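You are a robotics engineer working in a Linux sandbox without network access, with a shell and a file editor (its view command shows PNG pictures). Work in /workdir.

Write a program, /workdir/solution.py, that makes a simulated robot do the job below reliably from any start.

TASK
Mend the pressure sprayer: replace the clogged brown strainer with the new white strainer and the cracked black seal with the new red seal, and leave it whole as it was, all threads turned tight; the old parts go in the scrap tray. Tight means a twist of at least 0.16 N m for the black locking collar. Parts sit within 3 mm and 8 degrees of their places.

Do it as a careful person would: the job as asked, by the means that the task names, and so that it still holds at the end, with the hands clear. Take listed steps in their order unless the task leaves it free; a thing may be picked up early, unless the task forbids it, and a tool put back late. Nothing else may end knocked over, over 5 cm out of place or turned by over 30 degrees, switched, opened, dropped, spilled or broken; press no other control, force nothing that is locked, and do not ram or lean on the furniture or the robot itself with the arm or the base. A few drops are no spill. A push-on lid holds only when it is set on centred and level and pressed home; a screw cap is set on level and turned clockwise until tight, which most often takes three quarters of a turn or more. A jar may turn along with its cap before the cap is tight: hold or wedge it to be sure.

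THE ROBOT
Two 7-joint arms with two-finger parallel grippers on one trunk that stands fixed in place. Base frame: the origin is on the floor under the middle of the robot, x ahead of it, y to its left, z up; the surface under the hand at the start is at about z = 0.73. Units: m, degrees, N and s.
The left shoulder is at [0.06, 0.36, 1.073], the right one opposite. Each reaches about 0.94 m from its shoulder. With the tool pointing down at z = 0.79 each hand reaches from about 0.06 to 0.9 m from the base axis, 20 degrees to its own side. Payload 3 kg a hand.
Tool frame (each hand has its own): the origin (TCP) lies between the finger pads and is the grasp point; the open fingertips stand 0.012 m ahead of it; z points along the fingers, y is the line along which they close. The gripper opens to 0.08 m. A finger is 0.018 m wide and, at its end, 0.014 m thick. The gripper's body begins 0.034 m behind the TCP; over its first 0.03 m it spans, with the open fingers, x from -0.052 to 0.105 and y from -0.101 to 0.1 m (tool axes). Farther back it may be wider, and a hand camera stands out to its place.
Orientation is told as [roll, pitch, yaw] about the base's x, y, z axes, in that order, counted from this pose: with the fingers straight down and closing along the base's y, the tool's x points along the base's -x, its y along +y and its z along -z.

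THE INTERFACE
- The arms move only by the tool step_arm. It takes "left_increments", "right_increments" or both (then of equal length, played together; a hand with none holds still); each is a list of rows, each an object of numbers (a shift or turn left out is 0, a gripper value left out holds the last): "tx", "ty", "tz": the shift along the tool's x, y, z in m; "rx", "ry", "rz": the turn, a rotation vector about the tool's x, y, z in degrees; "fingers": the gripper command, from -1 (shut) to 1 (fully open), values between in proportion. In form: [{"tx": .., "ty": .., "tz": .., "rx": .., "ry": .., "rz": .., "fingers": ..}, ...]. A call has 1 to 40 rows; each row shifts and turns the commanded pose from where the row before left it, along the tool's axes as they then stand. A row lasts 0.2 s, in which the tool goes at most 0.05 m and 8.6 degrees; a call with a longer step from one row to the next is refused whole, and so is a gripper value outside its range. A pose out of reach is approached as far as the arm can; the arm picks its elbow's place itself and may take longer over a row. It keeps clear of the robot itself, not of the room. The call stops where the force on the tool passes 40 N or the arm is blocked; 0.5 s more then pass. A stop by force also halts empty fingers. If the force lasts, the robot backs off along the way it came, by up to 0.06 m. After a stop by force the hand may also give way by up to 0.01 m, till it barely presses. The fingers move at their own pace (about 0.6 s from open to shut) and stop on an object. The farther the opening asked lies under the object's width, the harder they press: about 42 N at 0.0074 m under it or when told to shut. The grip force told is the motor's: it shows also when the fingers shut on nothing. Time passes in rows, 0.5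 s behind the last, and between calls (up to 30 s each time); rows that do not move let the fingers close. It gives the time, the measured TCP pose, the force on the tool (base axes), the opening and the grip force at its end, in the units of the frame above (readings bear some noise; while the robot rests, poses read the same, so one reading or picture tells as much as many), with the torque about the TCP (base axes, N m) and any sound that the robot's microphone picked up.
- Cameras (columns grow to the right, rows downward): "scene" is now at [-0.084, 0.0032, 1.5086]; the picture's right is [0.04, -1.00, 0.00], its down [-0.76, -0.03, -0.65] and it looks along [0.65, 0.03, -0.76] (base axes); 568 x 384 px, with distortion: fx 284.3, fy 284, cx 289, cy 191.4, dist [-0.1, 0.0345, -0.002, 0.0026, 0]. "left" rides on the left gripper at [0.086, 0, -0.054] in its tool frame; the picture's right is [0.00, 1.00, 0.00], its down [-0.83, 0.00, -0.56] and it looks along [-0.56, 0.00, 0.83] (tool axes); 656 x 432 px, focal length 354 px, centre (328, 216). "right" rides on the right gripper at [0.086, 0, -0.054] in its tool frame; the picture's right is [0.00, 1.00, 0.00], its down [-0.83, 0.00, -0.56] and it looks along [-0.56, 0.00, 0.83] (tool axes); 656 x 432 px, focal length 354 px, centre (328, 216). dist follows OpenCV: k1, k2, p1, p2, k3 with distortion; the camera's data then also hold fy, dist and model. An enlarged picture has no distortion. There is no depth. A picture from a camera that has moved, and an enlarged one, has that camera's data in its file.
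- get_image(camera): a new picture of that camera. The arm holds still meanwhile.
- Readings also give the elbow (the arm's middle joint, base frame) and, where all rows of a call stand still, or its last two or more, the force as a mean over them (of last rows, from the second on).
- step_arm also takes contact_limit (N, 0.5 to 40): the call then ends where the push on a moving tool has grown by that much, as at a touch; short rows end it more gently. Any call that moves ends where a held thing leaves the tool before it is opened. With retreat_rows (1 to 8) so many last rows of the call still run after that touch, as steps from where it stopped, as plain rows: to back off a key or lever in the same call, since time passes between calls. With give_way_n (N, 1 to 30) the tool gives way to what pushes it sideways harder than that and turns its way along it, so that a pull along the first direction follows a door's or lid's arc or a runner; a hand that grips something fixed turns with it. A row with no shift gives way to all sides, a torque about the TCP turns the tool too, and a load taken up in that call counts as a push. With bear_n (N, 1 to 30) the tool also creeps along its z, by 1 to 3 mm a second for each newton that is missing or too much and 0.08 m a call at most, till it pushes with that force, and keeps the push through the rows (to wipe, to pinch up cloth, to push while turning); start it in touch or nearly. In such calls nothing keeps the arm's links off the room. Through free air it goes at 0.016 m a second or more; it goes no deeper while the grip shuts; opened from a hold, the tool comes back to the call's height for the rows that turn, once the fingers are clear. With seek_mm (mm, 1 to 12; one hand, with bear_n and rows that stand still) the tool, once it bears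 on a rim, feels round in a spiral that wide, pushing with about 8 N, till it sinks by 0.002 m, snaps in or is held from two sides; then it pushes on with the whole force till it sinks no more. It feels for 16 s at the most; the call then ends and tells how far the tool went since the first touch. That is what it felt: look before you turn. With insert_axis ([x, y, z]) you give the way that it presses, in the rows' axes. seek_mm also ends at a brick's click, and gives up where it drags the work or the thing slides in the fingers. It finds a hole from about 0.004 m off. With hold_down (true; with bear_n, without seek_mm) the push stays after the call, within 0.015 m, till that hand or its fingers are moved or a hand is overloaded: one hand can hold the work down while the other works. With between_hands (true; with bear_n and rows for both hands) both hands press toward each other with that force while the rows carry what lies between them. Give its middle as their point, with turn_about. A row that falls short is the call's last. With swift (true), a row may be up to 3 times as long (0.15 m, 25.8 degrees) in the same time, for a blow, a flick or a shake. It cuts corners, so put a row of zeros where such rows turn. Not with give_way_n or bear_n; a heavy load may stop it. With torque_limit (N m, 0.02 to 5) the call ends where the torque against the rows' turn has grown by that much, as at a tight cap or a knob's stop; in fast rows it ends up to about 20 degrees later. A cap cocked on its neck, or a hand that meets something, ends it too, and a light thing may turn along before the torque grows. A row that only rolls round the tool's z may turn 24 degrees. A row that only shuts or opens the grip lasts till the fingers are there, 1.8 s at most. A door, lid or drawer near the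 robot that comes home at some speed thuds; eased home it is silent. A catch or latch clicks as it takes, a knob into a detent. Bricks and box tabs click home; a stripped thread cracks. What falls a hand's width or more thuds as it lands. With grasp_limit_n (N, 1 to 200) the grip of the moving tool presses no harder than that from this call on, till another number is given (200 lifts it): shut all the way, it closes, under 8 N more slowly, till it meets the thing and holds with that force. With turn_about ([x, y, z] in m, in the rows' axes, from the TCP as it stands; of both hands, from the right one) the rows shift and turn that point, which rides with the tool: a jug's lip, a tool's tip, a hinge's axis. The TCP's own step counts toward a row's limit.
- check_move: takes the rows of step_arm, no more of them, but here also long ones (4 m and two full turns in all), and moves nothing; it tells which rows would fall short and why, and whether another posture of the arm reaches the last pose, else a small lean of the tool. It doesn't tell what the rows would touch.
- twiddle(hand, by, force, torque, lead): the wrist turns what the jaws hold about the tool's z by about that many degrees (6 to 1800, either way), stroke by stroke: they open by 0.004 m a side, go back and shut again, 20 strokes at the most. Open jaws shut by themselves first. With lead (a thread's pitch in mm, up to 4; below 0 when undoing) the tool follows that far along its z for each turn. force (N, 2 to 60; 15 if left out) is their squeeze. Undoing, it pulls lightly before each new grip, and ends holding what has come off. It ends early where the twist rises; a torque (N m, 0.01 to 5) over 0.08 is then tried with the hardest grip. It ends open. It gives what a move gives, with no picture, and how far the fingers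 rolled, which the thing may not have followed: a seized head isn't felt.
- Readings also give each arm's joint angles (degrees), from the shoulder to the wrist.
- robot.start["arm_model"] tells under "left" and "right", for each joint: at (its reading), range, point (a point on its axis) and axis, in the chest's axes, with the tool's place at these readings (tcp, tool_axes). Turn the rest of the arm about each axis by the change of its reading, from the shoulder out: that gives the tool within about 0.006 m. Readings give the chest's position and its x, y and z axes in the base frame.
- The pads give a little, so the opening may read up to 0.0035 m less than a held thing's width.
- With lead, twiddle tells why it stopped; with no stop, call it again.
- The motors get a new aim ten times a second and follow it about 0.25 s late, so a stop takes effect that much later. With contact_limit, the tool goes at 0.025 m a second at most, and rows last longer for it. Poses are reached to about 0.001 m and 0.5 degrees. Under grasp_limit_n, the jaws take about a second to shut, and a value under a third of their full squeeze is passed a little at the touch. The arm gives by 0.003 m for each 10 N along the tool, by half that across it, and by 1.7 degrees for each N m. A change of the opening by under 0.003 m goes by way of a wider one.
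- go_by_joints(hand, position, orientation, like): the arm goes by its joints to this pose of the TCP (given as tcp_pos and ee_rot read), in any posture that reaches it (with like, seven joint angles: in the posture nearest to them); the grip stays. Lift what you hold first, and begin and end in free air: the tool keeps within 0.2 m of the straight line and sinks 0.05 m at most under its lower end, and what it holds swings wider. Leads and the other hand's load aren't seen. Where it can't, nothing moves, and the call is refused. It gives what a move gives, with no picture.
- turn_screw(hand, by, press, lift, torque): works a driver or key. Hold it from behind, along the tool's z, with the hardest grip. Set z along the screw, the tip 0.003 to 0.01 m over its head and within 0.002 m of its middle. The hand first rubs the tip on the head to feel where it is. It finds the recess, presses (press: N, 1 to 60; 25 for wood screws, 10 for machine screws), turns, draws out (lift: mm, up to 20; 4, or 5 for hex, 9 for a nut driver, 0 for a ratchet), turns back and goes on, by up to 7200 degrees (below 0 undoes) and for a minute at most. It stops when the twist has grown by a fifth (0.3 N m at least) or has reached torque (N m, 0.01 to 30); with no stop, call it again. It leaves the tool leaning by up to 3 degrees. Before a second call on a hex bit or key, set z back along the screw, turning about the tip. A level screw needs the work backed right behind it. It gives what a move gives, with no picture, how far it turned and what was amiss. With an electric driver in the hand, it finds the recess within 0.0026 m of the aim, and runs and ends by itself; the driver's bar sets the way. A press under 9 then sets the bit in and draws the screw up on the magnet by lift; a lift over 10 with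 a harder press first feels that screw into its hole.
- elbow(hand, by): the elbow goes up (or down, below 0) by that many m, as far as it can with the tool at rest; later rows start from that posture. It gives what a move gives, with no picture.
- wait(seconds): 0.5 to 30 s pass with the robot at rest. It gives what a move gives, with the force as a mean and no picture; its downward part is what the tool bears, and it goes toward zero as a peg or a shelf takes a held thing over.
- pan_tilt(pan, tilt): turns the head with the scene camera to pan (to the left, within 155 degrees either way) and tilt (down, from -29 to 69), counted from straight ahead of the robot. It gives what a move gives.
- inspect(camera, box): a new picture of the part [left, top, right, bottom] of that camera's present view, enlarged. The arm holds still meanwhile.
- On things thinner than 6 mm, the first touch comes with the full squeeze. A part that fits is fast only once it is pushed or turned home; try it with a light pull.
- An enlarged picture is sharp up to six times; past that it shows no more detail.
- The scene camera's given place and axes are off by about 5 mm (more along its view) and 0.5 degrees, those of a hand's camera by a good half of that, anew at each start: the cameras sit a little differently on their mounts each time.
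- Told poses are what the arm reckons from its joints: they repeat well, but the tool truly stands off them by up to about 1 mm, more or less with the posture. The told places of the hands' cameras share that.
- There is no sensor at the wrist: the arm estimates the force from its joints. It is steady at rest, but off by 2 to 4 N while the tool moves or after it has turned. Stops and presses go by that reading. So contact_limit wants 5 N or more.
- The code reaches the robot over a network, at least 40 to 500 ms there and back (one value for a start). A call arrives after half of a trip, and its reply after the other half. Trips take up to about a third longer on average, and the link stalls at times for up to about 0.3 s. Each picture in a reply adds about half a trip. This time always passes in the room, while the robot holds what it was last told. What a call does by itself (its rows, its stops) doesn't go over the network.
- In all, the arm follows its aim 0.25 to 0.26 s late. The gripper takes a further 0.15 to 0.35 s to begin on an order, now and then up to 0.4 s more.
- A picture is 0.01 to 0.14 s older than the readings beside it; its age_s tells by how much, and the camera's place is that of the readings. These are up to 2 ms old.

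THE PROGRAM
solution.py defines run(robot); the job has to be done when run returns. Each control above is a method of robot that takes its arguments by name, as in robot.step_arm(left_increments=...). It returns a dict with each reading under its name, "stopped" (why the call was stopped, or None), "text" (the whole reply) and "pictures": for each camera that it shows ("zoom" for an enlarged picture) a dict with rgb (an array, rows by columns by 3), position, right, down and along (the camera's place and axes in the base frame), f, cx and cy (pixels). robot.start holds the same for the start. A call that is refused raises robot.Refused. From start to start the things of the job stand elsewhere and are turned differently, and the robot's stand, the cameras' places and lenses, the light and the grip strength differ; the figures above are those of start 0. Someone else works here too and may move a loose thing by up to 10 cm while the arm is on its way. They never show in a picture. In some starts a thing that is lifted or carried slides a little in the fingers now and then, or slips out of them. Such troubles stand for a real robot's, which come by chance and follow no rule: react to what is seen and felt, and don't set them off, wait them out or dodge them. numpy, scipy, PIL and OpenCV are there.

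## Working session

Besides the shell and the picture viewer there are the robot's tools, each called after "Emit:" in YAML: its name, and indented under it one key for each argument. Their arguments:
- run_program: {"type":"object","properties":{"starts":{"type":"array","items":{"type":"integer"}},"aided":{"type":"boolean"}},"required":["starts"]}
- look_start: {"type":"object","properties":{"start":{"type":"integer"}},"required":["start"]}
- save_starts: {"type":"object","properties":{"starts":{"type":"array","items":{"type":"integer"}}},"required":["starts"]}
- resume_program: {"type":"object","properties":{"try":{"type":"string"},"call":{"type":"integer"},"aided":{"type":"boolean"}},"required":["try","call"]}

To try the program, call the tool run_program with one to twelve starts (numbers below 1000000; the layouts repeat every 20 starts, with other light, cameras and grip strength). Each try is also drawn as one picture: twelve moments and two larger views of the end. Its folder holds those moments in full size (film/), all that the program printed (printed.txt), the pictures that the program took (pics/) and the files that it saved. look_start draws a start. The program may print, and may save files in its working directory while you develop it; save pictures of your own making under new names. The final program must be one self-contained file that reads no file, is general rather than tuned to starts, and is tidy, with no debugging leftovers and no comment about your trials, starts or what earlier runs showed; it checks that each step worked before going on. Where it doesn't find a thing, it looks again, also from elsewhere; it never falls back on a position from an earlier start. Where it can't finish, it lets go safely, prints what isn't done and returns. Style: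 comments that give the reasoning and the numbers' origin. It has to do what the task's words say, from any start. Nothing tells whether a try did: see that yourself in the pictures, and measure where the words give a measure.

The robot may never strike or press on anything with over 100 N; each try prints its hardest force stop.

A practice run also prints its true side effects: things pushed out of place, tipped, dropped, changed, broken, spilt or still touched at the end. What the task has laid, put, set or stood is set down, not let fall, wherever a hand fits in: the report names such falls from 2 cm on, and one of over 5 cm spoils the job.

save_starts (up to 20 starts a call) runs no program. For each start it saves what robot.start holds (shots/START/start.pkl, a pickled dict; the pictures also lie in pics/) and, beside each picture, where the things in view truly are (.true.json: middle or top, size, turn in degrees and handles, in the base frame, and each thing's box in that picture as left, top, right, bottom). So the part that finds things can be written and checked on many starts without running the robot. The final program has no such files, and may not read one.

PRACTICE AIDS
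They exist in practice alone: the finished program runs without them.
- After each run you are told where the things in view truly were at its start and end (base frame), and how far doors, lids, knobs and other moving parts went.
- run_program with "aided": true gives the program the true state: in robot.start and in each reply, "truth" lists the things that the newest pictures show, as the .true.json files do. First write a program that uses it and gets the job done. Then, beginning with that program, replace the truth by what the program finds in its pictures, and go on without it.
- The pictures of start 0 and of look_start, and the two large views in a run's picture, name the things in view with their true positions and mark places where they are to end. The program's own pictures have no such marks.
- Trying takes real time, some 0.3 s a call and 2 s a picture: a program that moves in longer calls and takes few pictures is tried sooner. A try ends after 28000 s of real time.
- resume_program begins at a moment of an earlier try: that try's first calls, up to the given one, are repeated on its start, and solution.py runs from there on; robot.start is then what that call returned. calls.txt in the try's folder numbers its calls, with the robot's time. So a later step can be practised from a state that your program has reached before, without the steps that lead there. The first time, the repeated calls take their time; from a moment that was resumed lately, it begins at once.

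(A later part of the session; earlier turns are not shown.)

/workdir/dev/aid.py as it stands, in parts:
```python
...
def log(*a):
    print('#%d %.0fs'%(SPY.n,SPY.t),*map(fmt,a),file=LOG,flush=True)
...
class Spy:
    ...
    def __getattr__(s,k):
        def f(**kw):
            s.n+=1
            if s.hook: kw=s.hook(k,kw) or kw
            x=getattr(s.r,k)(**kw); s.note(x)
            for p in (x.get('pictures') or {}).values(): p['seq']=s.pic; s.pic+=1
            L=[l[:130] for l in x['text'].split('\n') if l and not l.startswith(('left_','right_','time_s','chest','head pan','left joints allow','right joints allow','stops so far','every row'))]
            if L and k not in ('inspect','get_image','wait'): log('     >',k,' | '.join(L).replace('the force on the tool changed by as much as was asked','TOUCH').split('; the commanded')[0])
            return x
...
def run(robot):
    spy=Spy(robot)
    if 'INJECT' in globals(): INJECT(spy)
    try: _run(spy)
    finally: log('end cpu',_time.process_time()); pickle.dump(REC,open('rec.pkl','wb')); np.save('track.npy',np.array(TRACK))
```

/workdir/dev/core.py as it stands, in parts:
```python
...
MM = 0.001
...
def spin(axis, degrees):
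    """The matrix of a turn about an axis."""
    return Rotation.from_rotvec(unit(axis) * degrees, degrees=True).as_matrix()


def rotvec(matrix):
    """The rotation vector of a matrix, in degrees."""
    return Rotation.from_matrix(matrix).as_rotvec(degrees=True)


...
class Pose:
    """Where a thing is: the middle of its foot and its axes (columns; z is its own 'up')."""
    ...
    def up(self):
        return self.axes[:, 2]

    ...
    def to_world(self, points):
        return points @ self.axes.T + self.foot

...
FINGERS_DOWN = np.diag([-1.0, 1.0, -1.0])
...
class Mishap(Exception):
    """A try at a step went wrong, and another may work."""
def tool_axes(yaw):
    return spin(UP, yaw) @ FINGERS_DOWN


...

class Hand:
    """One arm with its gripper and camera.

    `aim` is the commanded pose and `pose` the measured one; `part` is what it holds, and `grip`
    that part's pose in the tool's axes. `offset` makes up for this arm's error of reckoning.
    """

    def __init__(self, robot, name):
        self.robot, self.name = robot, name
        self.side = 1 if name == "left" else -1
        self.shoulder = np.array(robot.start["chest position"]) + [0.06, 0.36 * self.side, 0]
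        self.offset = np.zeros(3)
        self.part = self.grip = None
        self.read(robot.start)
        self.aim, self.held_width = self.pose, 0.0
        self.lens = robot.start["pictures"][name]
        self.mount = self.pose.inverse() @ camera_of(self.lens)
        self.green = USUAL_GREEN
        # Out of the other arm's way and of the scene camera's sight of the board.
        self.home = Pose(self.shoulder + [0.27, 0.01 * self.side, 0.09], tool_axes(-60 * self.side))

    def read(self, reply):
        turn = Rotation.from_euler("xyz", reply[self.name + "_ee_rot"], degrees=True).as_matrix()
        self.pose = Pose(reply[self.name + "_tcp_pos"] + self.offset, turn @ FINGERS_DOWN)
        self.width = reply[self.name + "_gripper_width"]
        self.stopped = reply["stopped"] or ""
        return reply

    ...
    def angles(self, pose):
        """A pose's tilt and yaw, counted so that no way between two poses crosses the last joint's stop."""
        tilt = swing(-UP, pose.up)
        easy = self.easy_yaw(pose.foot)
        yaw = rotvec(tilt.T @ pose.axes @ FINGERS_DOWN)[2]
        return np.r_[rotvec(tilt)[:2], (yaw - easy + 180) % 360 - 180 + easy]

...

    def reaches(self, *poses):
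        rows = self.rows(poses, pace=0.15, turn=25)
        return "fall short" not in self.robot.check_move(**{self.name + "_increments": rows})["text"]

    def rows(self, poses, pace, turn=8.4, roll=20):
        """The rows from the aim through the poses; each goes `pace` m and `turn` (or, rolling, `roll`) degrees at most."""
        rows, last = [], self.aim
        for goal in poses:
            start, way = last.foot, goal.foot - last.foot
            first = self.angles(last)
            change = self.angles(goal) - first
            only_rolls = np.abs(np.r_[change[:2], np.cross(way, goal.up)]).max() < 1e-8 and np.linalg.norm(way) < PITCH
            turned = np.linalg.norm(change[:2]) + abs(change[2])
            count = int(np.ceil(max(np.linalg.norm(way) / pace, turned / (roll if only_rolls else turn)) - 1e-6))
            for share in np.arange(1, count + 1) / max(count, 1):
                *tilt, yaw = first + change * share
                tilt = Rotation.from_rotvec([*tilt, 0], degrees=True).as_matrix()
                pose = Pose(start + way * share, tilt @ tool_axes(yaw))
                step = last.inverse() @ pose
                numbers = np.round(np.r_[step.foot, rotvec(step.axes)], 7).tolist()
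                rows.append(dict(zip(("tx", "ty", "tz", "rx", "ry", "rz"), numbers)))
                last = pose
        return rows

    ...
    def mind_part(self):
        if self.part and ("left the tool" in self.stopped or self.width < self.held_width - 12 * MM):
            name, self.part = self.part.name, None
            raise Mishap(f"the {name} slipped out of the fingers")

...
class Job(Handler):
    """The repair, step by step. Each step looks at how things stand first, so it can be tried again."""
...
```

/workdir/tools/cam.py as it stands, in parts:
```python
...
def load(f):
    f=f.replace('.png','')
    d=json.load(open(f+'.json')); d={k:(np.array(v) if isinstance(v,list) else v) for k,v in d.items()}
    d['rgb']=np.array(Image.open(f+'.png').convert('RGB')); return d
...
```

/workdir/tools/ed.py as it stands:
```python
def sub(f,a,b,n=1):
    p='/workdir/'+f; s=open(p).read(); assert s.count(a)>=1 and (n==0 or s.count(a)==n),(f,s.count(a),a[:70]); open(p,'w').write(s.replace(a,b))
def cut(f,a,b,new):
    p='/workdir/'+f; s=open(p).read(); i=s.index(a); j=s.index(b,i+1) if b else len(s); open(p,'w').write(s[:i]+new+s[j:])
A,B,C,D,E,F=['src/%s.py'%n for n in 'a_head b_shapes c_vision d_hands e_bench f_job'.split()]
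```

```bash
cd /workdir; cat > tools/trk.py <<'E'
import sys,numpy as np,glob
np.set_printoptions(precision=2,suppress=True,linewidth=170)
for d in sorted(glob.glob('/workdir/runs/%s_*'%sys.argv[1])):
    T=np.load(d+'/track.npy'); L=T[:,2:15]; R=T[:,15:]
    print(d[-12:],'L elbow z min %.2f y %.2f..%.2f'%(L[:,5].min(),L[:,4].min(),L[:,4].max()),'R elbow z min %.2f y %.2f..%.2f'%(R[:,5].min(),R[:,4].min(),R[:,4].max()))
    if len(sys.argv)>2 and d.endswith('start'+sys.argv[2]):
        A=R if sys.argv[3]=='r' else L; last=None
        for t,r in zip(T,A):
            if last is None or abs(r[6:]-last[6:]).max()>15: print('  #%d'%t[0],r[:3],r[3:6],r[6:].round().astype(int)); last=r
E
python3 tools/trk.py 014 0 r; python3 tools/trk.py 014 11 r | grep '#'; grep -n -E '>|!!!|NONE' runs/014_start11/log.txt | grep -v TOUCH | cut -c1-200
```

```text
s/014_start0 L elbow z min 1.21 y 0.12..0.65 R elbow z min 1.17 y -0.51..-0.09
  #0 [ 0.61 -0.27  1.13] [ 0.14 -0.35  1.39] [  5   0   4 110   0  70   9]
  #2 [ 0.33 -0.37  1.16] [-0.15 -0.41  1.32] [ 10 -55  -8 150  -7  85 -55]
  #5 [0.49 0.07 1.11] [ 0.17 -0.28  1.37] [ 18  10  29 101  -5  70  25]
  #10 [0.56 0.09 1.02] [ 0.24 -0.25  1.32] [ 21  26  26  93 -12  63  27]
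  #13 [0.56 0.09 1.01] [ 0.29 -0.29  1.3 ] [   0   36   54   92  -31   68 -143]
  #16 [0.55 0.03 1.01] [ 0.22 -0.35  1.36] [-26  19  64 125  29  23 -75]
  #19 [ 0.33 -0.37  1.16] [-0.11 -0.19  1.29] [-38 -61  24 149  21  90 -86]
  #182 [0.63 0.   1.1 ] [ 0.18 -0.11  1.25] [-100  -50  114   70   15   89  -83]
  #185 [0.56 0.01 1.1 ] [ 0.11 -0.12  1.29] [-83 -43 107  88  11  84 -80]
  #188 [ 0.7  -0.07  1.1 ] [ 0.22 -0.13  1.25] [-109  -51  114   69   15   85  -90]
  #191 [0.67 0.07 1.1 ] [ 0.2  -0.11  1.23] [-104  -52  120   63   15   76 -106]
  #196 [ 0.66 -0.04  0.87] [ 0.22 -0.1   1.2 ] [-108  -58  120   91   58   66   -8]
  #207 [0.55 0.09 1.02] [ 0.12 -0.11  1.28] [-87 -44 112  92  42  73 -23]
  #220 [ 0.33 -0.37  1.16] [-0.12 -0.22  1.3 ] [-30 -58  18 150  16  87 -81]
  #222 [ 0.54 -0.17  1.1 ] [ 0.14 -0.21  1.35] [-89 -23 108 102   2  93 -44]
  #228 [ 0.7  -0.24  1.1 ] [ 0.28 -0.2   1.26] [-127  -48  120   66   14  101  -62]
  #236 [ 0.63 -0.21  0.8 ] [ 0.25 -0.18  1.27] [-124  -42  139  116   45   39  -83]
  #242 [0.55 0.09 0.97] [ 0.14 -0.13  1.29] [-94 -38 127  97  34  61 -20]
  #255 [ 0.44 -0.14  1.1 ] [ 0.12 -0.5   1.36] [-91  34 129 135 -28  70   2]
  #280 [ 0.39 -0.17  1.09] [ 0.06 -0.5   1.37] [-108   36  146  143  -27   74   -6]
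  #319 [ 0.37 -0.22  1.09] [ 0.   -0.49  1.37] [-126   39  159  149  -23   75  -16]
/014_start11 L elbow z min 1.11 y 0.04..0.43 R elbow z min 1.32 y -0.46..-0.26
/014_start18 L elbow z min 1.23 y 0.10..0.43 R elbow z min 1.30 y -0.42..-0.19
s/014_start7 L elbow z min 1.24 y 0.22..0.44 R elbow z min 1.23 y -0.43..-0.21
  #0 [ 0.66 -0.2   1.1 ] [ 0.2  -0.33  1.37] [ 11  11   5 100  -1  68  16]
  #2 [ 0.33 -0.37  1.16] [-0.15 -0.41  1.32] [ 11 -55  -9 150  -7  85 -54]
  #5 [0.37 0.11 1.11] [ 0.12 -0.29  1.39] [ 19   2  38 110  -1  68  23]
  #10 [0.41 0.14 1.01] [ 0.19 -0.26  1.35] [ 22  18  36 109 -12  58  28]
  #13 [0.41 0.14 1.01] [ 0.25 -0.29  1.33] [  -1   29   64  108  -29   62 -140]
  #16 [0.41 0.09 1.01] [ 0.17 -0.34  1.38] [-37  13  87 136  41  21 -83]
  #19 [ 0.39 -0.02  1.07] [ 0.11 -0.46  1.38] [-93  27 135 147   7  34 -50]
  #37 [ 0.38 -0.04  1.07] [ 0.07 -0.44  1.39] [-110   26  151  148   13   40  -53]
  #49 [ 0.37 -0.08  1.07] [ 0.03 -0.44  1.39] [-126   29  163  150   15   46  -54]
  #124 [ 0.35 -0.08  1.05] [ 0.03 -0.45  1.39] [-124   31  163  154    6   44  -39]
7:#19 33s      > step_arm the right forearm leant on something, up to 64 N | stopped in row 5 (right hand): the force on the tool passed its limit at 40 N (the readings are from after the stop); the c
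8:#20 35s      > step_arm the right forearm leant on something, up to 26 N
10:#25 39s      > step_arm the right forearm leant on something, up to 37 N | hardest press of base, trunk or arm so far: 34 N | stopped in row 2 (right hand): the arm was blocked (forearm on somethin
11:#26 41s      > step_arm the right forearm leant on something, up to 20 N | hardest press of base, trunk or arm so far: 34 N
13:#29 44s      > step_arm the right forearm leant on something, up to 38 N | hardest press of base, trunk or arm so far: 36 N | stopped in row 2 (right hand): the arm was blocked (forearm on somethin
14:#30 49s      > step_arm hardest press of base, trunk or arm so far: 36 N
16:#33 53s      > step_arm the right forearm leant on something, up to 81 N | hardest press of base, trunk or arm so far: 39 N | stopped in row 2 (right hand): the arm was blocked (forearm on somethin
17:#34 58s      > step_arm hardest press of base, trunk or arm so far: 39 N
21:#37 62s      > step_arm the right forearm leant on something, up to 113 N | hardest press of base, trunk or arm so far: 58 N | stopped in row 2 (right hand): the arm was blocked (forearm on somethi
22:#38 65s      > step_arm hardest press of base, trunk or arm so far: 58 N
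24:#41 69s      > step_arm the right forearm leant on something, up to 107 N | hardest press of base, trunk or arm so far: 58 N | stopped in row 2 (right hand): the arm was blocked (forearm on somethi
25:#42 71s      > step_arm hardest press of base, trunk or arm so far: 58 N
26:#45 74s      > step_arm the right forearm leant on something, up to 96 N | hardest press of base, trunk or arm so far: 59 N | stopped in row 2 (right hand): the arm was blocked (forearm on somethin
27:#46 76s      > step_arm hardest press of base, trunk or arm so far: 59 N
28:#49 80s      > step_arm the right forearm leant on something, up to 80 N | hardest press of base, trunk or arm so far: 59 N | stopped in row 2 (right hand): the arm was blocked (forearm on somethin
29:#50 81s      > step_arm hardest press of base, trunk or arm so far: 59 N
30:#53 85s      > step_arm the right forearm leant on something, up to 65 N | hardest press of base, trunk or arm so far: 63 N | stopped in row 2 (right hand): the arm was blocked (forearm on somethin
31:#54 88s      > step_arm hardest press of base, trunk or arm so far: 63 N
33:#55 90s      > step_arm hardest press of base, trunk or arm so far: 63 N
34:#56 93s      > step_arm hardest press of base, trunk or arm so far: 63 N
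36:#59 96s      > step_arm hardest press of base, trunk or arm so far: 63 N
37:#60 98s      > step_arm hardest press of base, trunk or arm so far: 63 N
39:#61 102s      > step_arm hardest press of base, trunk or arm so far: 63 N
41:#62 104s      > step_arm hardest press of base, trunk or arm so far: 63 N
42:#63 107s      > step_arm hardest press of base, trunk or arm so far: 63 N
44:#66 110s      > step_arm hardest press of base, trunk or arm so far: 63 N
45:#67 112s      > step_arm hardest press of base, trunk or arm so far: 63 N
47:#68 117s      > step_arm hardest press of base, trunk or arm so far: 63 N
49:#69 118s      > step_arm hardest press of base, trunk or arm so far: 63 N
50:#70 122s      > step_arm hardest press of base, trunk or arm so far: 63 N
52:#73 125s      > step_arm hardest press of base, trunk or arm so far: 63 N
53:#74 127s      > step_arm hardest press of base, trunk or arm so far: 63 N
55:#75 132s      > step_arm hardest press of base, trunk or arm so far: 63 N
57:#76 133s      > step_arm hardest press of base, trunk or arm so far: 63 N
58:#77 136s      > step_arm hardest press of base, trunk or arm so far: 63 N
60:#80 139s      > step_arm hardest press of base, trunk or arm so far: 63 N
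61:#81 141s      > step_arm hardest press of base, trunk or arm so far: 63 N
63:#82 145s      > step_arm hardest press of base, trunk or arm so far: 63 N
65:#83 146s      > step_arm hardest press of base, trunk or arm so far: 63 N
66:#86 150s      > step_arm hardest press of base, trunk or arm so far: 63 N
69:#88 153s      > step_arm the right forearm leant on something, up to 53 N | hardest press of base, trunk or arm so far: 63 N | stopped in row 2 (right hand): the arm was blocked (forearm on somethi
70:#89 156s      > step_arm hardest press of base, trunk or arm so far: 63 N
72:#92 159s      > step_arm hardest press of base, trunk or arm so far: 63 N
73:#93 161s      > step_arm hardest press of base, trunk or arm so far: 63 N
76:#95 164s      > step_arm hardest press of base, trunk or arm so far: 63 N
77:#96 165s      > step_arm hardest press of base, trunk or arm so far: 63 N
79:#97 167s      > step_arm the right forearm leant on something, up to 61 N | hardest press of base, trunk or arm so far: 63 N | stopped in row 2 (right hand): the arm was blocked (forearm on somethi
80:#98 170s      > step_arm hardest press of base, trunk or arm so far: 63 N
83:#101 173s      > step_arm hardest press of base, trunk or arm so far: 63 N
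84:#102 174s      > step_arm hardest press of base, trunk or arm so far: 63 N
85:#103 176s      > step_arm hardest press of base, trunk or arm so far: 63 N
87:#104 178s      > step_arm hardest press of base, trunk or arm so far: 63 N
89:#105 180s      > step_arm hardest press of base, trunk or arm so far: 63 N
93:#108 184s      > step_arm the right forearm leant on something, up to 53 N | hardest press of base, trunk or arm so far: 63 N | stopped in row 2 (right hand): the arm was blocked (forearm on someth
94:#109 187s      > step_arm hardest press of base, trunk or arm so far: 63 N
97:#112 190s      > step_arm hardest press of base, trunk or arm so far: 63 N
100:#115 192s      > step_arm hardest press of base, trunk or arm so far: 63 N
101:#116 195s      > step_arm hardest press of base, trunk or arm so far: 63 N
102:#117 196s      > step_arm hardest press of base, trunk or arm so far: 63 N
104:#118 198s      > step_arm hardest press of base, trunk or arm so far: 63 N
107:#119 200s      > step_arm the right forearm leant on something, up to 62 N | hardest press of base, trunk or arm so far: 63 N | stopped in row 2 (right hand): the arm was blocked (forearm on somet
108:#120 203s      > step_arm the right forearm leant on something, up to 75 N | hardest press of base, trunk or arm so far: 63 N | stopped in row 13 (right hand): the force on the tool passed its lim
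110:#123 209s      > step_arm the right forearm leant on something, up to 50 N | hardest press of base, trunk or arm so far: 63 N | stopped in row 2 (right hand): the arm was blocked (forearm on somet
111:#124 214s      > step_arm the right forearm leant on something, up to 211 N | hardest press of base, trunk or arm so far: 202 N | stopped in row 2 (right hand): the arm was blocked (forearm on som
112:#127 218s      > step_arm the right forearm leant on something, up to 48 N | hardest press of base, trunk or arm so far: 202 N | stopped in row 2 (right hand): the arm was blocked (forearm on some
113:#128 222s      > step_arm the right forearm leant on something, up to 207 N | hardest press of base, trunk or arm so far: 203 N | stopped in row 2 (right hand): the arm was blocked (hand on the ot
114:#131 225s      > step_arm the right forearm leant on something, up to 60 N | hardest press of base, trunk or arm so far: 203 N | stopped in row 2 (right hand): the arm was blocked (forearm on some
115:#132 226s      > step_arm hardest press of base, trunk or arm so far: 203 N
116:#135 230s      > step_arm the right forearm leant on something, up to 35 N | hardest press of base, trunk or arm so far: 203 N | stopped in row 2 (right hand): the arm was blocked (forearm on some
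117:#136 232s      > step_arm hardest press of base, trunk or arm so far: 203 N
120:#139 236s      > step_arm hardest press of base, trunk or arm so far: 203 N
121:#140 237s      > step_arm hardest press of base, trunk or arm so far: 203 N
122:#141 238s      > step_arm hardest press of base, trunk or arm so far: 203 N
124:#142 240s      > step_arm hardest press of base, trunk or arm so far: 203 N
126:#143 242s      > step_arm hardest press of base, trunk or arm so far: 203 N
130:#146 243s      > check_move left hand would fall short: row 5, 6, 7, 8 (row 5: the arm would meet the other arm; short by 0.036 m and 19.0 degrees; no clear p
131:#147 243s      > check_move left hand would fall short: row 5, 6, 7, 8 (row 5: the arm would meet the other arm; short by 0.029 m and 16.0 degrees; no clear p
132:#148 243s      > check_move left hand would fall short: row 6, 7, 8, 9 (row 6: the arm would meet the other arm; short by 0.036 m and 23.0 degrees; no clear p
133:#149 243s      > check_move left hand would fall short: row 6, 7, 8, 9 (row 6: the arm would meet the other arm; short by 0.036 m and 22.0 degrees; no clear p
134:#150 243s      > check_move left hand would fall short: row 6, 7, 8, 9 (row 6: the arm would meet the other arm; short by 0.033 m and 21.0 degrees; no clear p
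135:#151 243s      > check_move left hand would fall short: row 6, 7, 8, 9, 10 (row 6: the arm would meet the other arm; short by 0.01 m and 7.0 degrees; no clear
136:#152 243s      > check_move left hand would fall short: row 3, 4, 5 (row 3: the arm would meet the other arm; short by 0.069 m and 5.0 degrees; no clear postu
137:#153 243s      > check_move left hand would fall short: row 6, 7, 8, 9, 10 (row 6: the arm would meet the other arm; short by 0.01 m and 7.0 degrees; no clear
138:#154 243s      > check_move left hand would fall short: row 6, 7, 8, 9, 10 (row 6: the arm would meet the other arm; short by 0.01 m and 8.0 degrees; no clear
139:#155 243s      > check_move left hand would fall short: row 3, 4, 5 (row 3: the arm would meet the other arm; short by 0.067 m and 5.0 degrees; no clear postu
140:#156 243s      > check_move left hand would fall short: row 3, 4, 5 (row 3: the arm would meet the other arm; short by 0.072 m and 5.0 degrees; no clear postu
141:#157 243s      > check_move left hand would fall short: row 3, 4, 5 (row 3: the arm would meet the other arm; short by 0.069 m and 10.0 degrees; no clear post
142:#157 243s    choose r27 left NONE
143:#157 243s !!! Trouble there is no room to put the old seal down
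145:#158 249s      > step_arm the right forearm leant on something, up to 65 N | hardest press of base, trunk or arm so far: 203 N | stopped in row 2 (right hand): the arm was blocked (forearm on some
146:#159 251s      > step_arm hardest press of base, trunk or arm so far: 203 N
147:#162 256s      > step_arm the right forearm leant on something, up to 337 N | hardest press of base, trunk or arm so far: 333 N | stopped in row 2 (right hand): the arm was blocked (forearm on som
148:#163 258s      > step_arm hardest press of base, trunk or arm so far: 333 N
149:#166 262s      > step_arm the right forearm leant on something, up to 52 N | hardest press of base, trunk or arm so far: 333 N | stopped in row 3 (right hand): the arm was blocked (forearm on some
150:#167 264s      > step_arm hardest press of base, trunk or arm so far: 333 N
153:#171 268s      > step_arm the right forearm leant on something, up to 62 N | hardest press of base, trunk or arm so far: 333 N | stopped in row 3 (right hand): the arm was blocked (forearm on some
154:#172 273s      > step_arm hardest press of base, trunk or arm so far: 333 N
156:#175 276s      > step_arm hardest press of base, trunk or arm so far: 333 N
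157:#176 278s      > step_arm hardest press of base, trunk or arm so far: 333 N
160:#178 282s      > step_arm hardest press of base, trunk or arm so far: 333 N
161:#179 283s      > step_arm hardest press of base, trunk or arm so far: 333 N
162:#180 284s      > step_arm hardest press of base, trunk or arm so far: 333 N
163:#181 287s      > step_arm hardest press of base, trunk or arm so far: 333 N
164:#182 289s      > step_arm the right forearm leant on something, up to 70 N | hardest press of base, trunk or arm so far: 333 N | stopped in row 2 (right hand): the arm was blocked (forearm on some
```

```bash
cd /workdir && sed -n '/install new strainer/,$p' runs/014_start18/log.txt | cut -c1-150
```

```text
#179 310s install new strainer
#179 310s pick_up new strainer
#179 310s find new strainer
#180 314s      > step_arm hardest press of base, trunk or arm so far: 33 N
#182 318s      > step_arm hardest press of base, trunk or arm so far: 33 N
#184 320s    rec r39 find new strainer OK 0.92 tint 1.00 [92.0 -125.3 -175.1] tilt 4.88 err [-1.0 4.2 1.8] ttilt 0
#185 322s      > step_arm hardest press of base, trunk or arm so far: 33 N
#188 329s      > step_arm hardest press of base, trunk or arm so far: 33 N
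#191 333s      > step_arm hardest press of base, trunk or arm so far: 33 N
#194 334s    choose r40 left cost 0.49 clear 15.98 [4.4 2.1 -4.3] [95.1 -131.7 84.6]
#195 338s      > step_arm hardest press of base, trunk or arm so far: 33 N
#196 344s      > step_arm hardest press of base, trunk or arm so far: 33 N
#198 345s    rec r41 pick_up new strainer OK 0.85 tint 0.76 [95.8 -130.8 -175.2] tilt 1.00 err [0.7 1.5 1.8] ttilt 0
#198 345s    fit r42 pick_up STRAINER 0.88 [96.0 -130.8 -175.5] tilt 0.94
#199 345s    choose r43 left cost 0.09 clear 15.67 [0.7 -0.7 0.4] [95.1 -131.7 84.4]
#200 348s      > step_arm hardest press of base, trunk or arm so far: 33 N
#201 351s      > step_arm hardest press of base, trunk or arm so far: 33 N
#203 352s    rec r44 pick_up new strainer OK 0.89 tint 0.79 [95.1 -131.2 -175.5] tilt 0.52 err [0.2 1.3 1.6] ttilt 0
#203 352s    fit r45 pick_up STRAINER 0.88 [94.8 -131.4 -175.9] tilt 0.29
#204 354s      > step_arm hardest press of base, trunk or arm so far: 33 N
#205 356s      > step_arm hardest press of base, trunk or arm so far: 33 N
#205 356s    feel 40.00 left 0.41 off [-0.2 -0.2 0.4] F [-1.4 -1.4 0.3]
#206 359s      > step_arm hardest press of base, trunk or arm so far: 33 N
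#206 359s    shut left True 45.00
#206 359s lower_into left
#207 362s      > step_arm hardest press of base, trunk or arm so far: 33 N
#209 363s    grip r46 new strainer 0.85 [0.4 -0.5 83.7] was [-0.4 0.2 84.6] lean [-0.4 0.6] err [-0.3 1.1 1.7] ttilt 1
#209 363s    fit r47 lower_into NECK 0.81 [-0.1 -0.1 0.1] tilt 0.00
#210 365s      > step_arm hardest press of base, trunk or arm so far: 33 N
#212 366s    grip r48 new strainer 0.86 [0.5 -0.6 83.7] was [0.4 -0.5 83.7] lean [-0.4 0.6] err [0.2 1.5 1.9] ttilt 0
#212 366s    fit r49 lower_into NECK 0.92 [-0.1 -0.1 0.1] tilt 0.00
#213 368s      > step_arm hardest press of base, trunk or arm so far: 33 N
#214 372s      > step_arm hardest press of base, trunk or arm so far: 33 N
#215 374s      > step_arm hardest press of base, trunk or arm so far: 33 N | stopped in row 4 (left hand): TOUCH
#215 374s    feel 79.11 left 3.84 off [-0.3 -0.2 0.0] F [-0.2 -0.6 0.2]
#216 376s      > step_arm hardest press of base, trunk or arm so far: 33 N
#217 377s      > step_arm hardest press of base, trunk or arm so far: 33 N
#219 378s    rec r50 see_on_tank new strainer OK 0.92 tint 0.71 [-1.1 -0.6 -74.2] tilt 0.88 err [-1.1 1.3 1.9] ttilt 0
#219 378s install new seal
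#219 378s pick_up new seal
#219 378s find new seal
#220 382s      > step_arm hardest press of base, trunk or arm so far: 33 N
#222 385s      > step_arm hardest press of base, trunk or arm so far: 33 N
#224 386s    rec r51 find new seal OK 0.71 tint 0.97 [75.7 -326.7 -179.2] tilt 15.51 err [-0.8 -1.6 1.2] ttilt 16
#225 388s      > step_arm hardest press of base, trunk or arm so far: 33 N
#228 392s      > step_arm hardest press of base, trunk or arm so far: 33 N
#231 396s      > step_arm hardest press of base, trunk or arm so far: 33 N
#234 397s    choose r52 right cost 6.21 clear 7.03 [-1.4 -9.9 -57.9] [75.4 -330.3 13.0]
#235 400s      > step_arm hardest press of base, trunk or arm so far: 33 N
#236 407s      > step_arm hardest press of base, trunk or arm so far: 33 N
#238 408s    rec r53 pick_up new seal OK 0.93 tint 1.00 [75.0 -324.5 -181.8] tilt 15.99 err [-1.6 0.6 -1.4] ttilt 16
#238 408s    fit r54 pick_up SEAL 0.54 [75.1 -324.6 -182.0] tilt 15.95
#239 410s      > step_arm hardest press of base, trunk or arm so far: 33 N
#240 412s      > step_arm hardest press of base, trunk or arm so far: 33 N
#240 412s    feel 40.00 left 0.17 off [-0.3 1.2 0.2] F [-2.1 1.3 1.9]
#241 416s      > step_arm hardest press of base, trunk or arm so far: 33 N
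#241 416s    shut right True 45.00
#241 416s lower_into right
#242 422s      > step_arm hardest press of base, trunk or arm so far: 33 N
#244 423s    grip r55 new seal 0.95 [2.6 -0.5 18.2] was [3.9 -0.1 17.9] lean [-19.6 0.7] err [1.3 2.3 0.5] ttilt 1
#244 423s    fit r56 lower_into STRAINER 0.84 [-0.0 -1.3 -74.5] tilt 0.00
#245 425s      > step_arm hardest press of base, trunk or arm so far: 33 N
#247 426s    grip r57 new seal 0.93 [2.9 -0.6 18.1] was [2.6 -0.5 18.2] lean [-19.6 0.7] err [1.0 1.7 0.5] ttilt 0
#247 426s    fit r58 lower_into STRAINER 0.72 [0.3 -0.9 -74.5] tilt 0.00
#248 428s      > step_arm hardest press of base, trunk or arm so far: 33 N
#249 429s      > step_arm hardest press of base, trunk or arm so far: 33 N
#250 432s      > step_arm hardest press of base, trunk or arm so far: 33 N | stopped in row 4 (right hand): TOUCH
#250 432s    feel 8.48 left 2.01 off [0.1 0.5 0.0] F [-0.2 -0.1 0.7]
#251 433s      > step_arm hardest press of base, trunk or arm so far: 33 N
#252 435s      > step_arm hardest press of base, trunk or arm so far: 33 N
#254 436s    rec r59 see_on_tank new seal OK 0.93 tint 0.95 [0.2 -1.8 6.1] tilt 0.22 err [0.6 1.0 0.7] ttilt 0
#254 436s install pump
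#254 436s pick_up pump
#254 436s find pump
#255 441s      > step_arm hardest press of base, trunk or arm so far: 33 N
#256 443s      > step_arm hardest press of base, trunk or arm so far: 33 N
#258 444s    rec r60 find pump OK 0.97 tint 0.49 [75.4 174.9 -180.1] tilt 0.13 err [-0.1 0.8 -3.5] ttilt 0
#259 446s      > step_arm hardest press of base, trunk or arm so far: 33 N
#262 450s      > step_arm hardest press of base, trunk or arm so far: 33 N
#265 454s      > step_arm hardest press of base, trunk or arm so far: 33 N
#268 456s    choose r61 left cost 0.01 clear 23.89 [-0.1 0.1 -82.1] [75.6 175.1 109.9]
#269 459s      > step_arm hardest press of base, trunk or arm so far: 33 N
#270 462s      > step_arm hardest press of base, trunk or arm so far: 33 N
#272 464s    rec r62 pick_up pump OK 0.85 tint 0.85 [75.6 175.2 -176.1] tilt 0.36 err [0.3 0.6 0.5] ttilt 0
#272 464s    fit r63 pick_up PUMP 0.77 [75.9 174.8 -175.7] tilt 0.08
#273 466s      > step_arm hardest press of base, trunk or arm so far: 33 N
#274 468s      > step_arm hardest press of base, trunk or arm so far: 33 N
#274 468s    feel 40.00 left 0.06 off [0.1 -0.1 0.1] F [0.5 -0.4 2.6]
#275 471s      > step_arm hardest press of base, trunk or arm so far: 33 N
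#275 471s    shut left True 30.40
#275 471s lower_into left
#276 474s      > step_arm hardest press of base, trunk or arm so far: 33 N
#278 475s    grip r64 pump 0.91 [0.4 0.1 113.8] was [0.3 0.1 114.3] lean [-0.3 0.1] err [-0.1 0.8 1.7] ttilt 0
#278 475s    fit r65 lower_into SEAL 0.68 [-0.6 -1.3 6.1] tilt 0.00
#279 477s      > step_arm hardest press of base, trunk or arm so far: 33 N
#281 479s    grip r66 pump 0.91 [0.4 0.1 113.8] was [0.4 0.1 113.8] lean [-0.3 0.1] err [0.1 0.7 1.4] ttilt 0
#281 479s    fit r67 lower_into SEAL 0.76 [-0.5 -1.6 6.0] tilt 0.00
#282 481s      > step_arm hardest press of base, trunk or arm so far: 33 N
#283 485s      > step_arm hardest press of base, trunk or arm so far: 33 N
#284 486s      > step_arm hardest press of base, trunk or arm so far: 33 N
#284 486s    feel 81.98 left 1.55 off [0.8 -0.1 1.5] F [0.4 0.7 2.7]
#285 488s      > step_arm hardest press of base, trunk or arm so far: 33 N
#286 489s      > step_arm hardest press of base, trunk or arm so far: 33 N
#288 491s    rec r68 see_on_tank pump OK 0.92 tint 0.89 [-0.2 -1.8 -60.2] tilt 0.25 err [0.6 0.9 0.3] ttilt 0
#288 491s install collar
#288 491s pick_up collar
#288 491s find collar
#289 493s      > step_arm hardest press of base, trunk or arm so far: 33 N
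#291 495s    rec r69 find collar OK 0.98 tint 0.66 [-19.1 198.6 -182.2] tilt 10.78 err [5.1 -0.5 -5.4] ttilt 0
#292 496s      > step_arm hardest press of base, trunk or arm so far: 33 N
#295 500s      > step_arm hardest press of base, trunk or arm so far: 33 N
#298 505s      > step_arm hardest press of base, trunk or arm so far: 33 N
#301 506s    choose r70 left cost 1.08 clear 44.28 [-3.3 -10.3 -47.8] [-25.4 200.7 28.6]
#302 510s      > step_arm hardest press of base, trunk or arm so far: 33 N
#303 514s      > step_arm hardest press of base, trunk or arm so far: 33 N
#305 516s    rec r71 pick_up collar OK 0.87 tint 0.91 [-27.5 200.6 -176.2] tilt 0.14 err [-0.0 0.3 1.0] ttilt 0
#305 516s    fit r72 pick_up COLLAR 0.83 [-27.4 200.5 -176.3] tilt 0.40
#306 516s    choose r73 left cost 0.04 clear 33.99 [-0.1 0.4 -48.3] [-27.2 200.6 35.2]
#307 518s      > step_arm hardest press of base, trunk or arm so far: 33 N
#308 522s      > step_arm hardest press of base, trunk or arm so far: 33 N
#310 523s    rec r74 pick_up collar OK 0.92 tint 0.88 [-27.4 200.8 -176.4] tilt 0.04 err [0.1 0.5 0.8] ttilt 0
#310 523s    fit r75 pick_up COLLAR 0.88 [-27.3 200.7 -176.6] tilt 0.37
#311 525s      > step_arm hardest press of base, trunk or arm so far: 33 N
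#312 528s      > step_arm hardest press of base, trunk or arm so far: 33 N
#312 528s    feel 40.00 left 0.32 off [-0.5 -0.2 0.3] F [-1.2 0.2 0.6]
#313 530s      > step_arm hardest press of base, trunk or arm so far: 33 N
#313 530s    shut left True 56.10
#313 530s lower_into left
#314 535s      > step_arm hardest press of base, trunk or arm so far: 33 N
#316 536s    grip r76 collar 0.95 [0.2 0.5 34.8] was [-0.2 -0.0 35.6] lean [-0.2 -0.4] err [0.7 0.6 0.9] ttilt 0
#316 536s    fit r77 lower_into PUMP 0.80 [0.2 -1.8 -60.3] tilt 0.00
#317 538s      > step_arm hardest press of base, trunk or arm so far: 33 N
#319 539s    grip r78 collar 0.97 [0.1 0.5 34.7] was [0.2 0.5 34.8] lean [-0.2 -0.3] err [0.9 0.5 1.0] ttilt 0
#319 539s    fit r79 lower_into PUMP 0.80 [0.4 -1.9 -60.2] tilt 0.00
#320 541s      > step_arm hardest press of base, trunk or arm so far: 33 N
#321 545s      > step_arm hardest press of base, trunk or arm so far: 33 N
#322 547s      > step_arm hardest press of base, trunk or arm so far: 33 N | stopped in row 4 (left hand): TOUCH
#322 547s    feel 70.70 left 2.27 off [-0.1 0.6 0.0] F [-0.2 -0.6 1.9]
#323 548s      > step_arm hardest press of base, trunk or arm so far: 33 N
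#324 550s      > step_arm hardest press of base, trunk or arm so far: 33 N
#326 551s    rec r80 see_on_tank collar OK 0.91 tint 0.89 [-0.6 -0.2 -0.8] tilt 0.24 err [-0.1 0.6 0.4] ttilt 0
#326 551s tighten
#327 553s      > step_arm hardest press of base, trunk or arm so far: 33 N
#329 555s    rec r81 see_on_tank collar OK 0.86 tint 0.94 [-0.2 -0.0 -0.8] tilt 0.29 err [0.3 0.7 0.4] ttilt 0
#330 557s      > step_arm hardest press of base, trunk or arm so far: 33 N
#331 559s      > step_arm hardest press of base, trunk or arm so far: 33 N
#333 561s    fit r82 collar_rise COLLAR 0.95 [-0.6 0.1 -0.3] tilt 0.20
#334 562s      > step_arm hardest press of base, trunk or arm so far: 33 N
#335 564s      > step_arm hardest press of base, trunk or arm so far: 33 N
#335 564s    shut left True 55.80
#336 570s      > step_arm hardest press of base, trunk or arm so far: 33 N
#336 570s    turn_collar -270 turned -270.17 M -0.12 F [1.9 -0.6 0.8]
#337 572s      > step_arm hardest press of base, trunk or arm so far: 33 N
#338 575s      > step_arm hardest press of base, trunk or arm so far: 33 N
#340 576s    fit r83 collar_rise COLLAR 0.89 [-0.6 0.2 -3.4] tilt 0.27
#341 578s      > step_arm hardest press of base, trunk or arm so far: 33 N
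#342 580s      > step_arm hardest press of base, trunk or arm so far: 33 N
#342 580s    shut left True 55.80
#343 586s      > step_arm hardest press of base, trunk or arm so far: 33 N
#343 586s    turn_collar -270 turned -269.77 M -0.31 F [2.4 -2.3 3.6]
#344 588s      > step_arm hardest press of base, trunk or arm so far: 33 N
#345 592s      > step_arm hardest press of base, trunk or arm so far: 33 N
#347 594s    fit r84 collar_rise COLLAR 0.86 [-0.4 -0.1 -6.1] tilt 0.21
#348 596s      > step_arm hardest press of base, trunk or arm so far: 33 N
#349 598s      > step_arm hardest press of base, trunk or arm so far: 33 N
#349 598s    shut left True 55.80
#350 603s      > step_arm hardest press of base, trunk or arm so far: 33 N
#350 603s    turn_collar -270 turned -270.29 M -0.21 F [4.1 -1.3 -0.2]
#351 605s      > step_arm hardest press of base, trunk or arm so far: 33 N
#352 609s      > step_arm hardest press of base, trunk or arm so far: 33 N
#354 610s    fit r85 collar_rise COLLAR 0.83 [-0.5 0.3 -9.4] tilt 0.29
#355 612s      > step_arm hardest press of base, trunk or arm so far: 33 N
#356 614s      > step_arm hardest press of base, trunk or arm so far: 33 N
#356 614s    shut left True 55.50
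#357 620s      > step_arm hardest press of base, trunk or arm so far: 33 N | stopped in row 20 (left hand): the torque grew by the amount asked
#357 620s    turn_collar -270 turned -96.26 M -0.21 F [1.7 1.0 0.7]
#358 621s      > step_arm hardest press of base, trunk or arm so far: 33 N
#359 623s      > step_arm hardest press of base, trunk or arm so far: 33 N
#361 625s    fit r86 collar_rise COLLAR 0.93 [-0.1 0.0 -10.2] tilt 0.28
#362 626s      > step_arm hardest press of base, trunk or arm so far: 33 N
#363 628s      > step_arm hardest press of base, trunk or arm so far: 33 N
#363 628s    shut left True 55.50
#364 630s      > step_arm hardest press of base, trunk or arm so far: 33 N | stopped in row 2 (left hand): the torque grew by the amount asked
#364 630s    turn_collar -270 turned -3.01 M 0.03 F [0.2 -1.4 0.6]
#365 631s      > step_arm hardest press of base, trunk or arm so far: 33 N
#366 633s      > step_arm hardest press of base, trunk or arm so far: 33 N
#368 634s    fit r87 collar_rise COLLAR 0.90 [-0.2 -0.1 -10.3] tilt 0.20
#368 634s clear_hands
#369 639s      > step_arm hardest press of base, trunk or arm so far: 33 N
#370 640s      > step_arm hardest press of base, trunk or arm so far: 33 N
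#370 640s end cpu 22.70
```

```bash
cd /workdir
./py - <<'EOF'
from ed import *
sub('dev/aid.py',"'stops so far','every row'))]","'stops so far','every row','hardest press'))]")
sub('dev/aid.py',"finally: log('end cpu',_time.process_time())","finally: log('end cpu',_time.process_time(),[l for l in spy.last['text'].split('\\n') if 'hardest' in l])")
sub(D,'''class Hand:
''','''class Arm:
    """An arm's joints, by the robot's own model.

    Left to itself the arm lets its elbow wander from move to move, as far as the wall. So for each
    long move the posture is worked out here, with the elbow straight up (the third joint at 0).
    """

    def __init__(self, start, name, tool):
        model = start["arm_model"][name]
        chest = Pose(start["chest position"], np.transpose(start["chest axes"]))
        self.first_joints, self.first_tool = np.array(model["at"]), tool
        self.points, self.axes = chest.to_world(np.array(model["point"])), model["axis"] @ chest.axes.T
        self.bounds = np.transpose(model["range"]) + [[6], [-6]]
        self.bounds[0, 3:6:2] = 40, 12      # off the stretched elbow and wrist, where short moves need wide swings
        self.wall = -np.inf                 # its y, once the board is found

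    def place(self, joints):
        """Where the joints are, and the tool's pose."""
        turns = Rotation.from_rotvec(self.axes * (joints - self.first_joints)[:, None], degrees=True).as_matrix()
        link, points = Pose(np.zeros(3)), []
        for turn, point in zip(turns, self.points):
            points.append(link.to_world(point))
            link = link @ Pose(point - turn @ point, turn)
        return np.array(points), link @ self.first_tool

    def posture(self, pose, guess):
        """The joint angles for a tool pose, or None. The links are up to 0.11 m in radius."""
        def misses(joints):
            points, tool = self.place(joints)
            return np.r_[(tool.foot - pose.foot) / (5 * MM), rotvec(tool.axes @ pose.axes.T),
                         min(points[:, 1].min() - self.wall - 0.15, 0) / (5 * MM), 0.02 * joints[2]]

        best = least_squares(misses, np.clip(guess, *self.bounds), bounds=self.bounds, max_nfev=30)
        return best.x if np.abs(best.fun[:-1]).max() < 0.2 and abs(best.x[2]) < 35 else None


class Hand:
''')
sub(D,'''        self.shoulder = np.array(robot.start["chest position"]) + [0.06, 0.36 * self.side, 0]
''','')
sub(D,'''        self.aim, self.held_width = self.pose, 0.0
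''','''        self.aim, self.held_width = self.pose, 0.0
        self.arm = Arm(robot.start, name, self.pose)
        self.shoulder = self.arm.points[1]
''')
cut(D,'    def reaches(','    def rows(','''    def posture(self, pose):
        bearing = self.bearing(pose.foot)
        return self.arm.posture(pose, [bearing, 0, 0, 110, 0, 70, bearing - self.angles(pose)[2]])

    def fly(self, goal):
        """Go through free air by the joints, into the posture with the elbow up."""
        joints = self.posture(goal)
        if joints is None:
            raise Mishap(f"the {self.name} arm does not reach that far")
        orientation = Rotation.from_matrix(goal.axes @ FINGERS_DOWN).as_euler("xyz", degrees=True)
        try:
            self.read(self.robot.go_by_joints(hand=self.name, position=(goal.foot - self.offset).tolist(),
                                              orientation=orientation.tolist(), like=joints.tolist()))
        except self.robot.Refused as refusal:
            raise Mishap(f"the {self.name} arm finds no way ({refusal})") from refusal
        self.aim = self.pose if self.stopped else goal
        self.mind_part()
        if self.stopped:
            raise Mishap(f"the {self.name} arm was held up on its way")

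''')
EOF
cat > dev/exp3.py <<'E'

def run(robot):
    spy=Spy(robot); J=Job(spy)
    for h,ps in ((J.left,[None]),(J.right,[None,(.41,.14,1.05,30,0),(.41,.14,1.05,210,0),(.41,.09,1.05,90,-38),None,(.3,0,1.1,60,30),(.7,-.2,1.05,0,0),(.7,-.2,1.06,0,0),(.7,-.2,1.06,0,0),None]),(J.left,[(.33,-.1,1.1,-60,30),(.6,.3,1.05,0,0),None])):
        h.arm.wall=-.55
        for p in ps:
            g=h.home if p is None else Pose(p[:3],tool_axes(p[3])@spin(Y,p[4])); q0=np.array(spy.last[h.name+'_joint angles']); t=spy.t
            q=h.posture(g)
            try: h.fly(g)
            except Mishap as e: log('!!',e); continue
            z=[h.arm.place(q0+(q-q0)*s)[1].foot[2] for s in np.linspace(0,1,11)]
            log(h.name,p,'dt',spy.t-t,q,'dq',np.array(spy.last[h.name+'_joint angles'])-q,'err',(h.pose.foot-g.foot)/MM,'sag',(min(z)-min(z[0],z[-1]))/MM)
E
./mk dev/exp3.py
```

```text
1733 /workdir/solution.py
```

Emit:
run_program:
  starts: [11]
  aided: true

```text
start 11: the program ran to its end; ended at 34 s after 13 calls; force stops 0; side effects: none; picture: runs/015_start11/film.png
truly, at the start (base frame, m): new white strainer middle [0.536, 0.019, 0.78], turned -8.0 degrees; new red seal middle [0.502, 0.146, 0.744], turned 136.0 degrees; yellow-handled air pump middle [0.405, 0.14, 0.917], turned -90.0 degrees; black locking collar middle [0.405, 0.14, 0.922], turned -90.0 degrees; scrap tray top [0.333, -0.065, 0.742], turned -90.0 degrees; flip lid of the solution bottle middle [0.744, -0.289, 0.893], turned to -0.0 degrees (shut 0.0, open 150.0); teal cap middle [0.744, -0.289, 0.883], turned 160.0 degrees; purple spray button middle [0.639, -0.273, 0.837], slid to -0.0 (shut 0.0, open 0.005); pink spray button middle [0.582, -0.282, 0.837],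 slid to -0.0 (shut 0.0, open 0.005); purple spray head middle [0.639, -0.273, 0.805], turned -30.0 degrees; pink spray head middle [0.582, -0.282, 0.805], turned -140.0 degrees; white spray head middle [0.512, -0.255, 0.807], turned 70.0 degrees; solution bottle middle [0.744, -0.289, 0.808], turned 160.0 degrees; purple-topped spray bottle middle [0.639, -0.273, 0.776], turned -30.0 degrees; pink-topped spray bottle middle [0.582, -0.282, 0.776], turned -140.0 degrees; dip tube of the purple head middle [0.635, -0.274, 0.756], turned to -0.1 degrees (shut -32.0, open 32.0)
truly, at the end (base frame, m): new white strainer middle [0.536, 0.019, 0.78], turned -8.0 degrees; new red seal middle [0.502, 0.146, 0.744], turned 136.0 degrees; yellow-handled air pump middle [0.405, 0.14, 0.917], turned -90.0 degrees; black locking collar middle [0.405, 0.14, 0.922], turned -90.0 degrees; scrap tray top [0.333, -0.065, 0.742], turned -90.0 degrees; white spray button middle [0.512, -0.255, 0.839], slid to -0.0 (shut 0.0, open 0.005); white spray head middle [0.512, -0.255, 0.807], turned 70.0 degrees; blue spray button middle [0.52, 0.55, 0.837], slid to -0.0 (shut 0.0, open 0.005); pink spray button middle [0.582, -0.282, 0.837], slid to -0.0 (shut 0.0, open 0.005); pressure sprayer tank middle [0.405, 0.147, 0.826], turned -90.0 degrees; blue spray head middle [0.52, 0.55, 0.805], turned 0.0 degrees; pink spray head middle [0.582, -0.282, 0.805], turned -140.0 degrees; white-topped spray bottle middle [0.512, -0.255, 0.777], turned 70.0 degrees
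truly, parts that move: flip lid of the solution bottle turns from 0 (shut) to 150 (open) degrees: -0 at the start, -0 to -0 on the way, -0 at the end; purple spray button slides from 0 (shut) to 5 (open) mm: -0 at the start, -0 to -0 on the way, -0 at the end; pink spray button slides from 0 (shut) to 5 (open) mm: -0 at the start, -0 to -0 on the way, -0 at the end; dip tube of the purple head turns from -32 (shut) to 32 (open) degrees: -0.1 at the start, -0.1 to -0.1 on the way, -0.1 at the end; blue spray button slides from 0 (shut) to 5 (open) mm: -0 at the start, -0 to -0 on the way, -0 at the end; green spray button slides from 0 (shut) to 5 (open) mm: -0 at the start, -0 to -0 on the way, -0 at the end; dip tube of the green head turns from -32 (shut) to 32 (open) degrees: -0.1 at the start, -0.1 to -0.1 on the way, -0.1 at the end; white spray button slides from 0 (shut) to 5 (open) mm: -0 at the start, -0 to -0 on the way, -0 at the end
```

```bash
cd /workdir && cut -c1-200 runs/015_start11/log.txt
```

```text
#1 2s left None dt 2.50 [-2.2 -54.1 -0.0 149.7 0.0 84.5 -62.2] dq [-0.3 -0.3 0.4 0.1 0.1 -0.1 -0.4] err [-0.0 -0.4 0.5] sag 0.00
#2 5s right None dt 2.90 [-2.1 -54.3 -0.0 149.7 0.0 84.5 -62.1] dq [-0.5 0.1 0.4 -0.0 0.1 0.1 -0.3] err [-0.3 -0.2 0.3] sag 0.00
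#3 9s right (0.41, 0.14, 1.05, 30, 0) dt 3.20 [55.0 11.7 -0.0 106.5 -0.0 61.8 25.1] dq [-2.9 0.1 3.1 -0.1 -0.7 0.2 0.1] err [0.0 -0.3 -0.1] sag 0.00
#4 14s right (0.41, 0.14, 1.05, 210, 0) dt 5.20 [55.0 11.7 0.0 106.5 0.0 61.8 -155.0] dq [-5.8 -0.0 6.2 0.0 -1.6 -0.0 1.3] err [0.4 -0.3 0.4] sag 0.00
#5 16s right (0.41, 0.09, 1.05, 90, -38) dt 2.60 [50.1 -3.4 -0.0 133.9 53.5 29.4 -83.0] dq [-6.0 -0.0 6.0 0.1 0.7 -0.0 -0.5] err [-0.3 -0.4 0.1] sag -0.33
#6 19s right None dt 2.50 [-2.1 -54.3 -0.0 149.7 0.0 84.5 -62.1] dq [-0.4 -0.3 0.2 0.3 0.2 -0.3 -0.6] err [-0.8 -1.1 -0.3] sag 0.00
#7 22s right (0.3, 0, 1.1, 60, 30) dt 2.70 [57.1 -1.8 0.0 113.9 -1.5 97.9 -2.7] dq [-4.4 0.2 4.5 -0.2 -0.0 0.1 -0.2] err [-0.4 0.7 -0.1] sag 0.00
#8 24s right (0.7, -0.2, 1.05, 0, 0) dt 2.20 [14.1 20.5 -0.0 93.9 -0.0 65.6 14.1] dq [0.2 0.1 -0.3 -0.3 0.3 0.4 -0.3] err [0.3 -0.1 0.2] sag 0.00
#9 25s right (0.7, -0.2, 1.06, 0, 0) dt 1.00 [14.1 20.1 -0.0 93.0 -0.0 66.9 14.1] dq [0.2 0.1 -0.3 -0.2 0.2 0.2 -0.4] err [0.1 0.0 -0.1] sag 0.00
#10 26s right (0.7, -0.2, 1.06, 0, 0) dt 1.00 [14.1 20.1 -0.0 93.0 -0.0 66.9 14.1] dq [0.2 0.1 -0.3 -0.2 0.2 0.2 -0.4] err [0.2 0.0 -0.1] sag 0.00
#11 29s right None dt 3.10 [-2.1 -54.3 -0.0 149.7 0.0 84.5 -62.1] dq [-0.6 0.1 0.5 -0.0 0.3 -0.0 -0.3] err [-0.3 0.1 -0.2] sag 0.00
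#11 29s !! the left arm does not reach that far
#12 32s left (0.6, 0.3, 1.05, 0, 0) dt 2.70 [6.3 0.4 0.0 121.3 0.0 58.3 6.3] dq [-1.3 0.1 1.5 -0.2 -0.2 0.1 0.3] err [0.0 -0.6 0.2] sag 0.00
#13 34s left None dt 2.60 [-2.2 -54.1 -0.0 149.7 0.0 84.5 -62.2] dq [-0.3 -0.3 0.1 0.1 0.4 -0.1 0.0] err [-0.7 -0.1 0.4] sag 0.00
```

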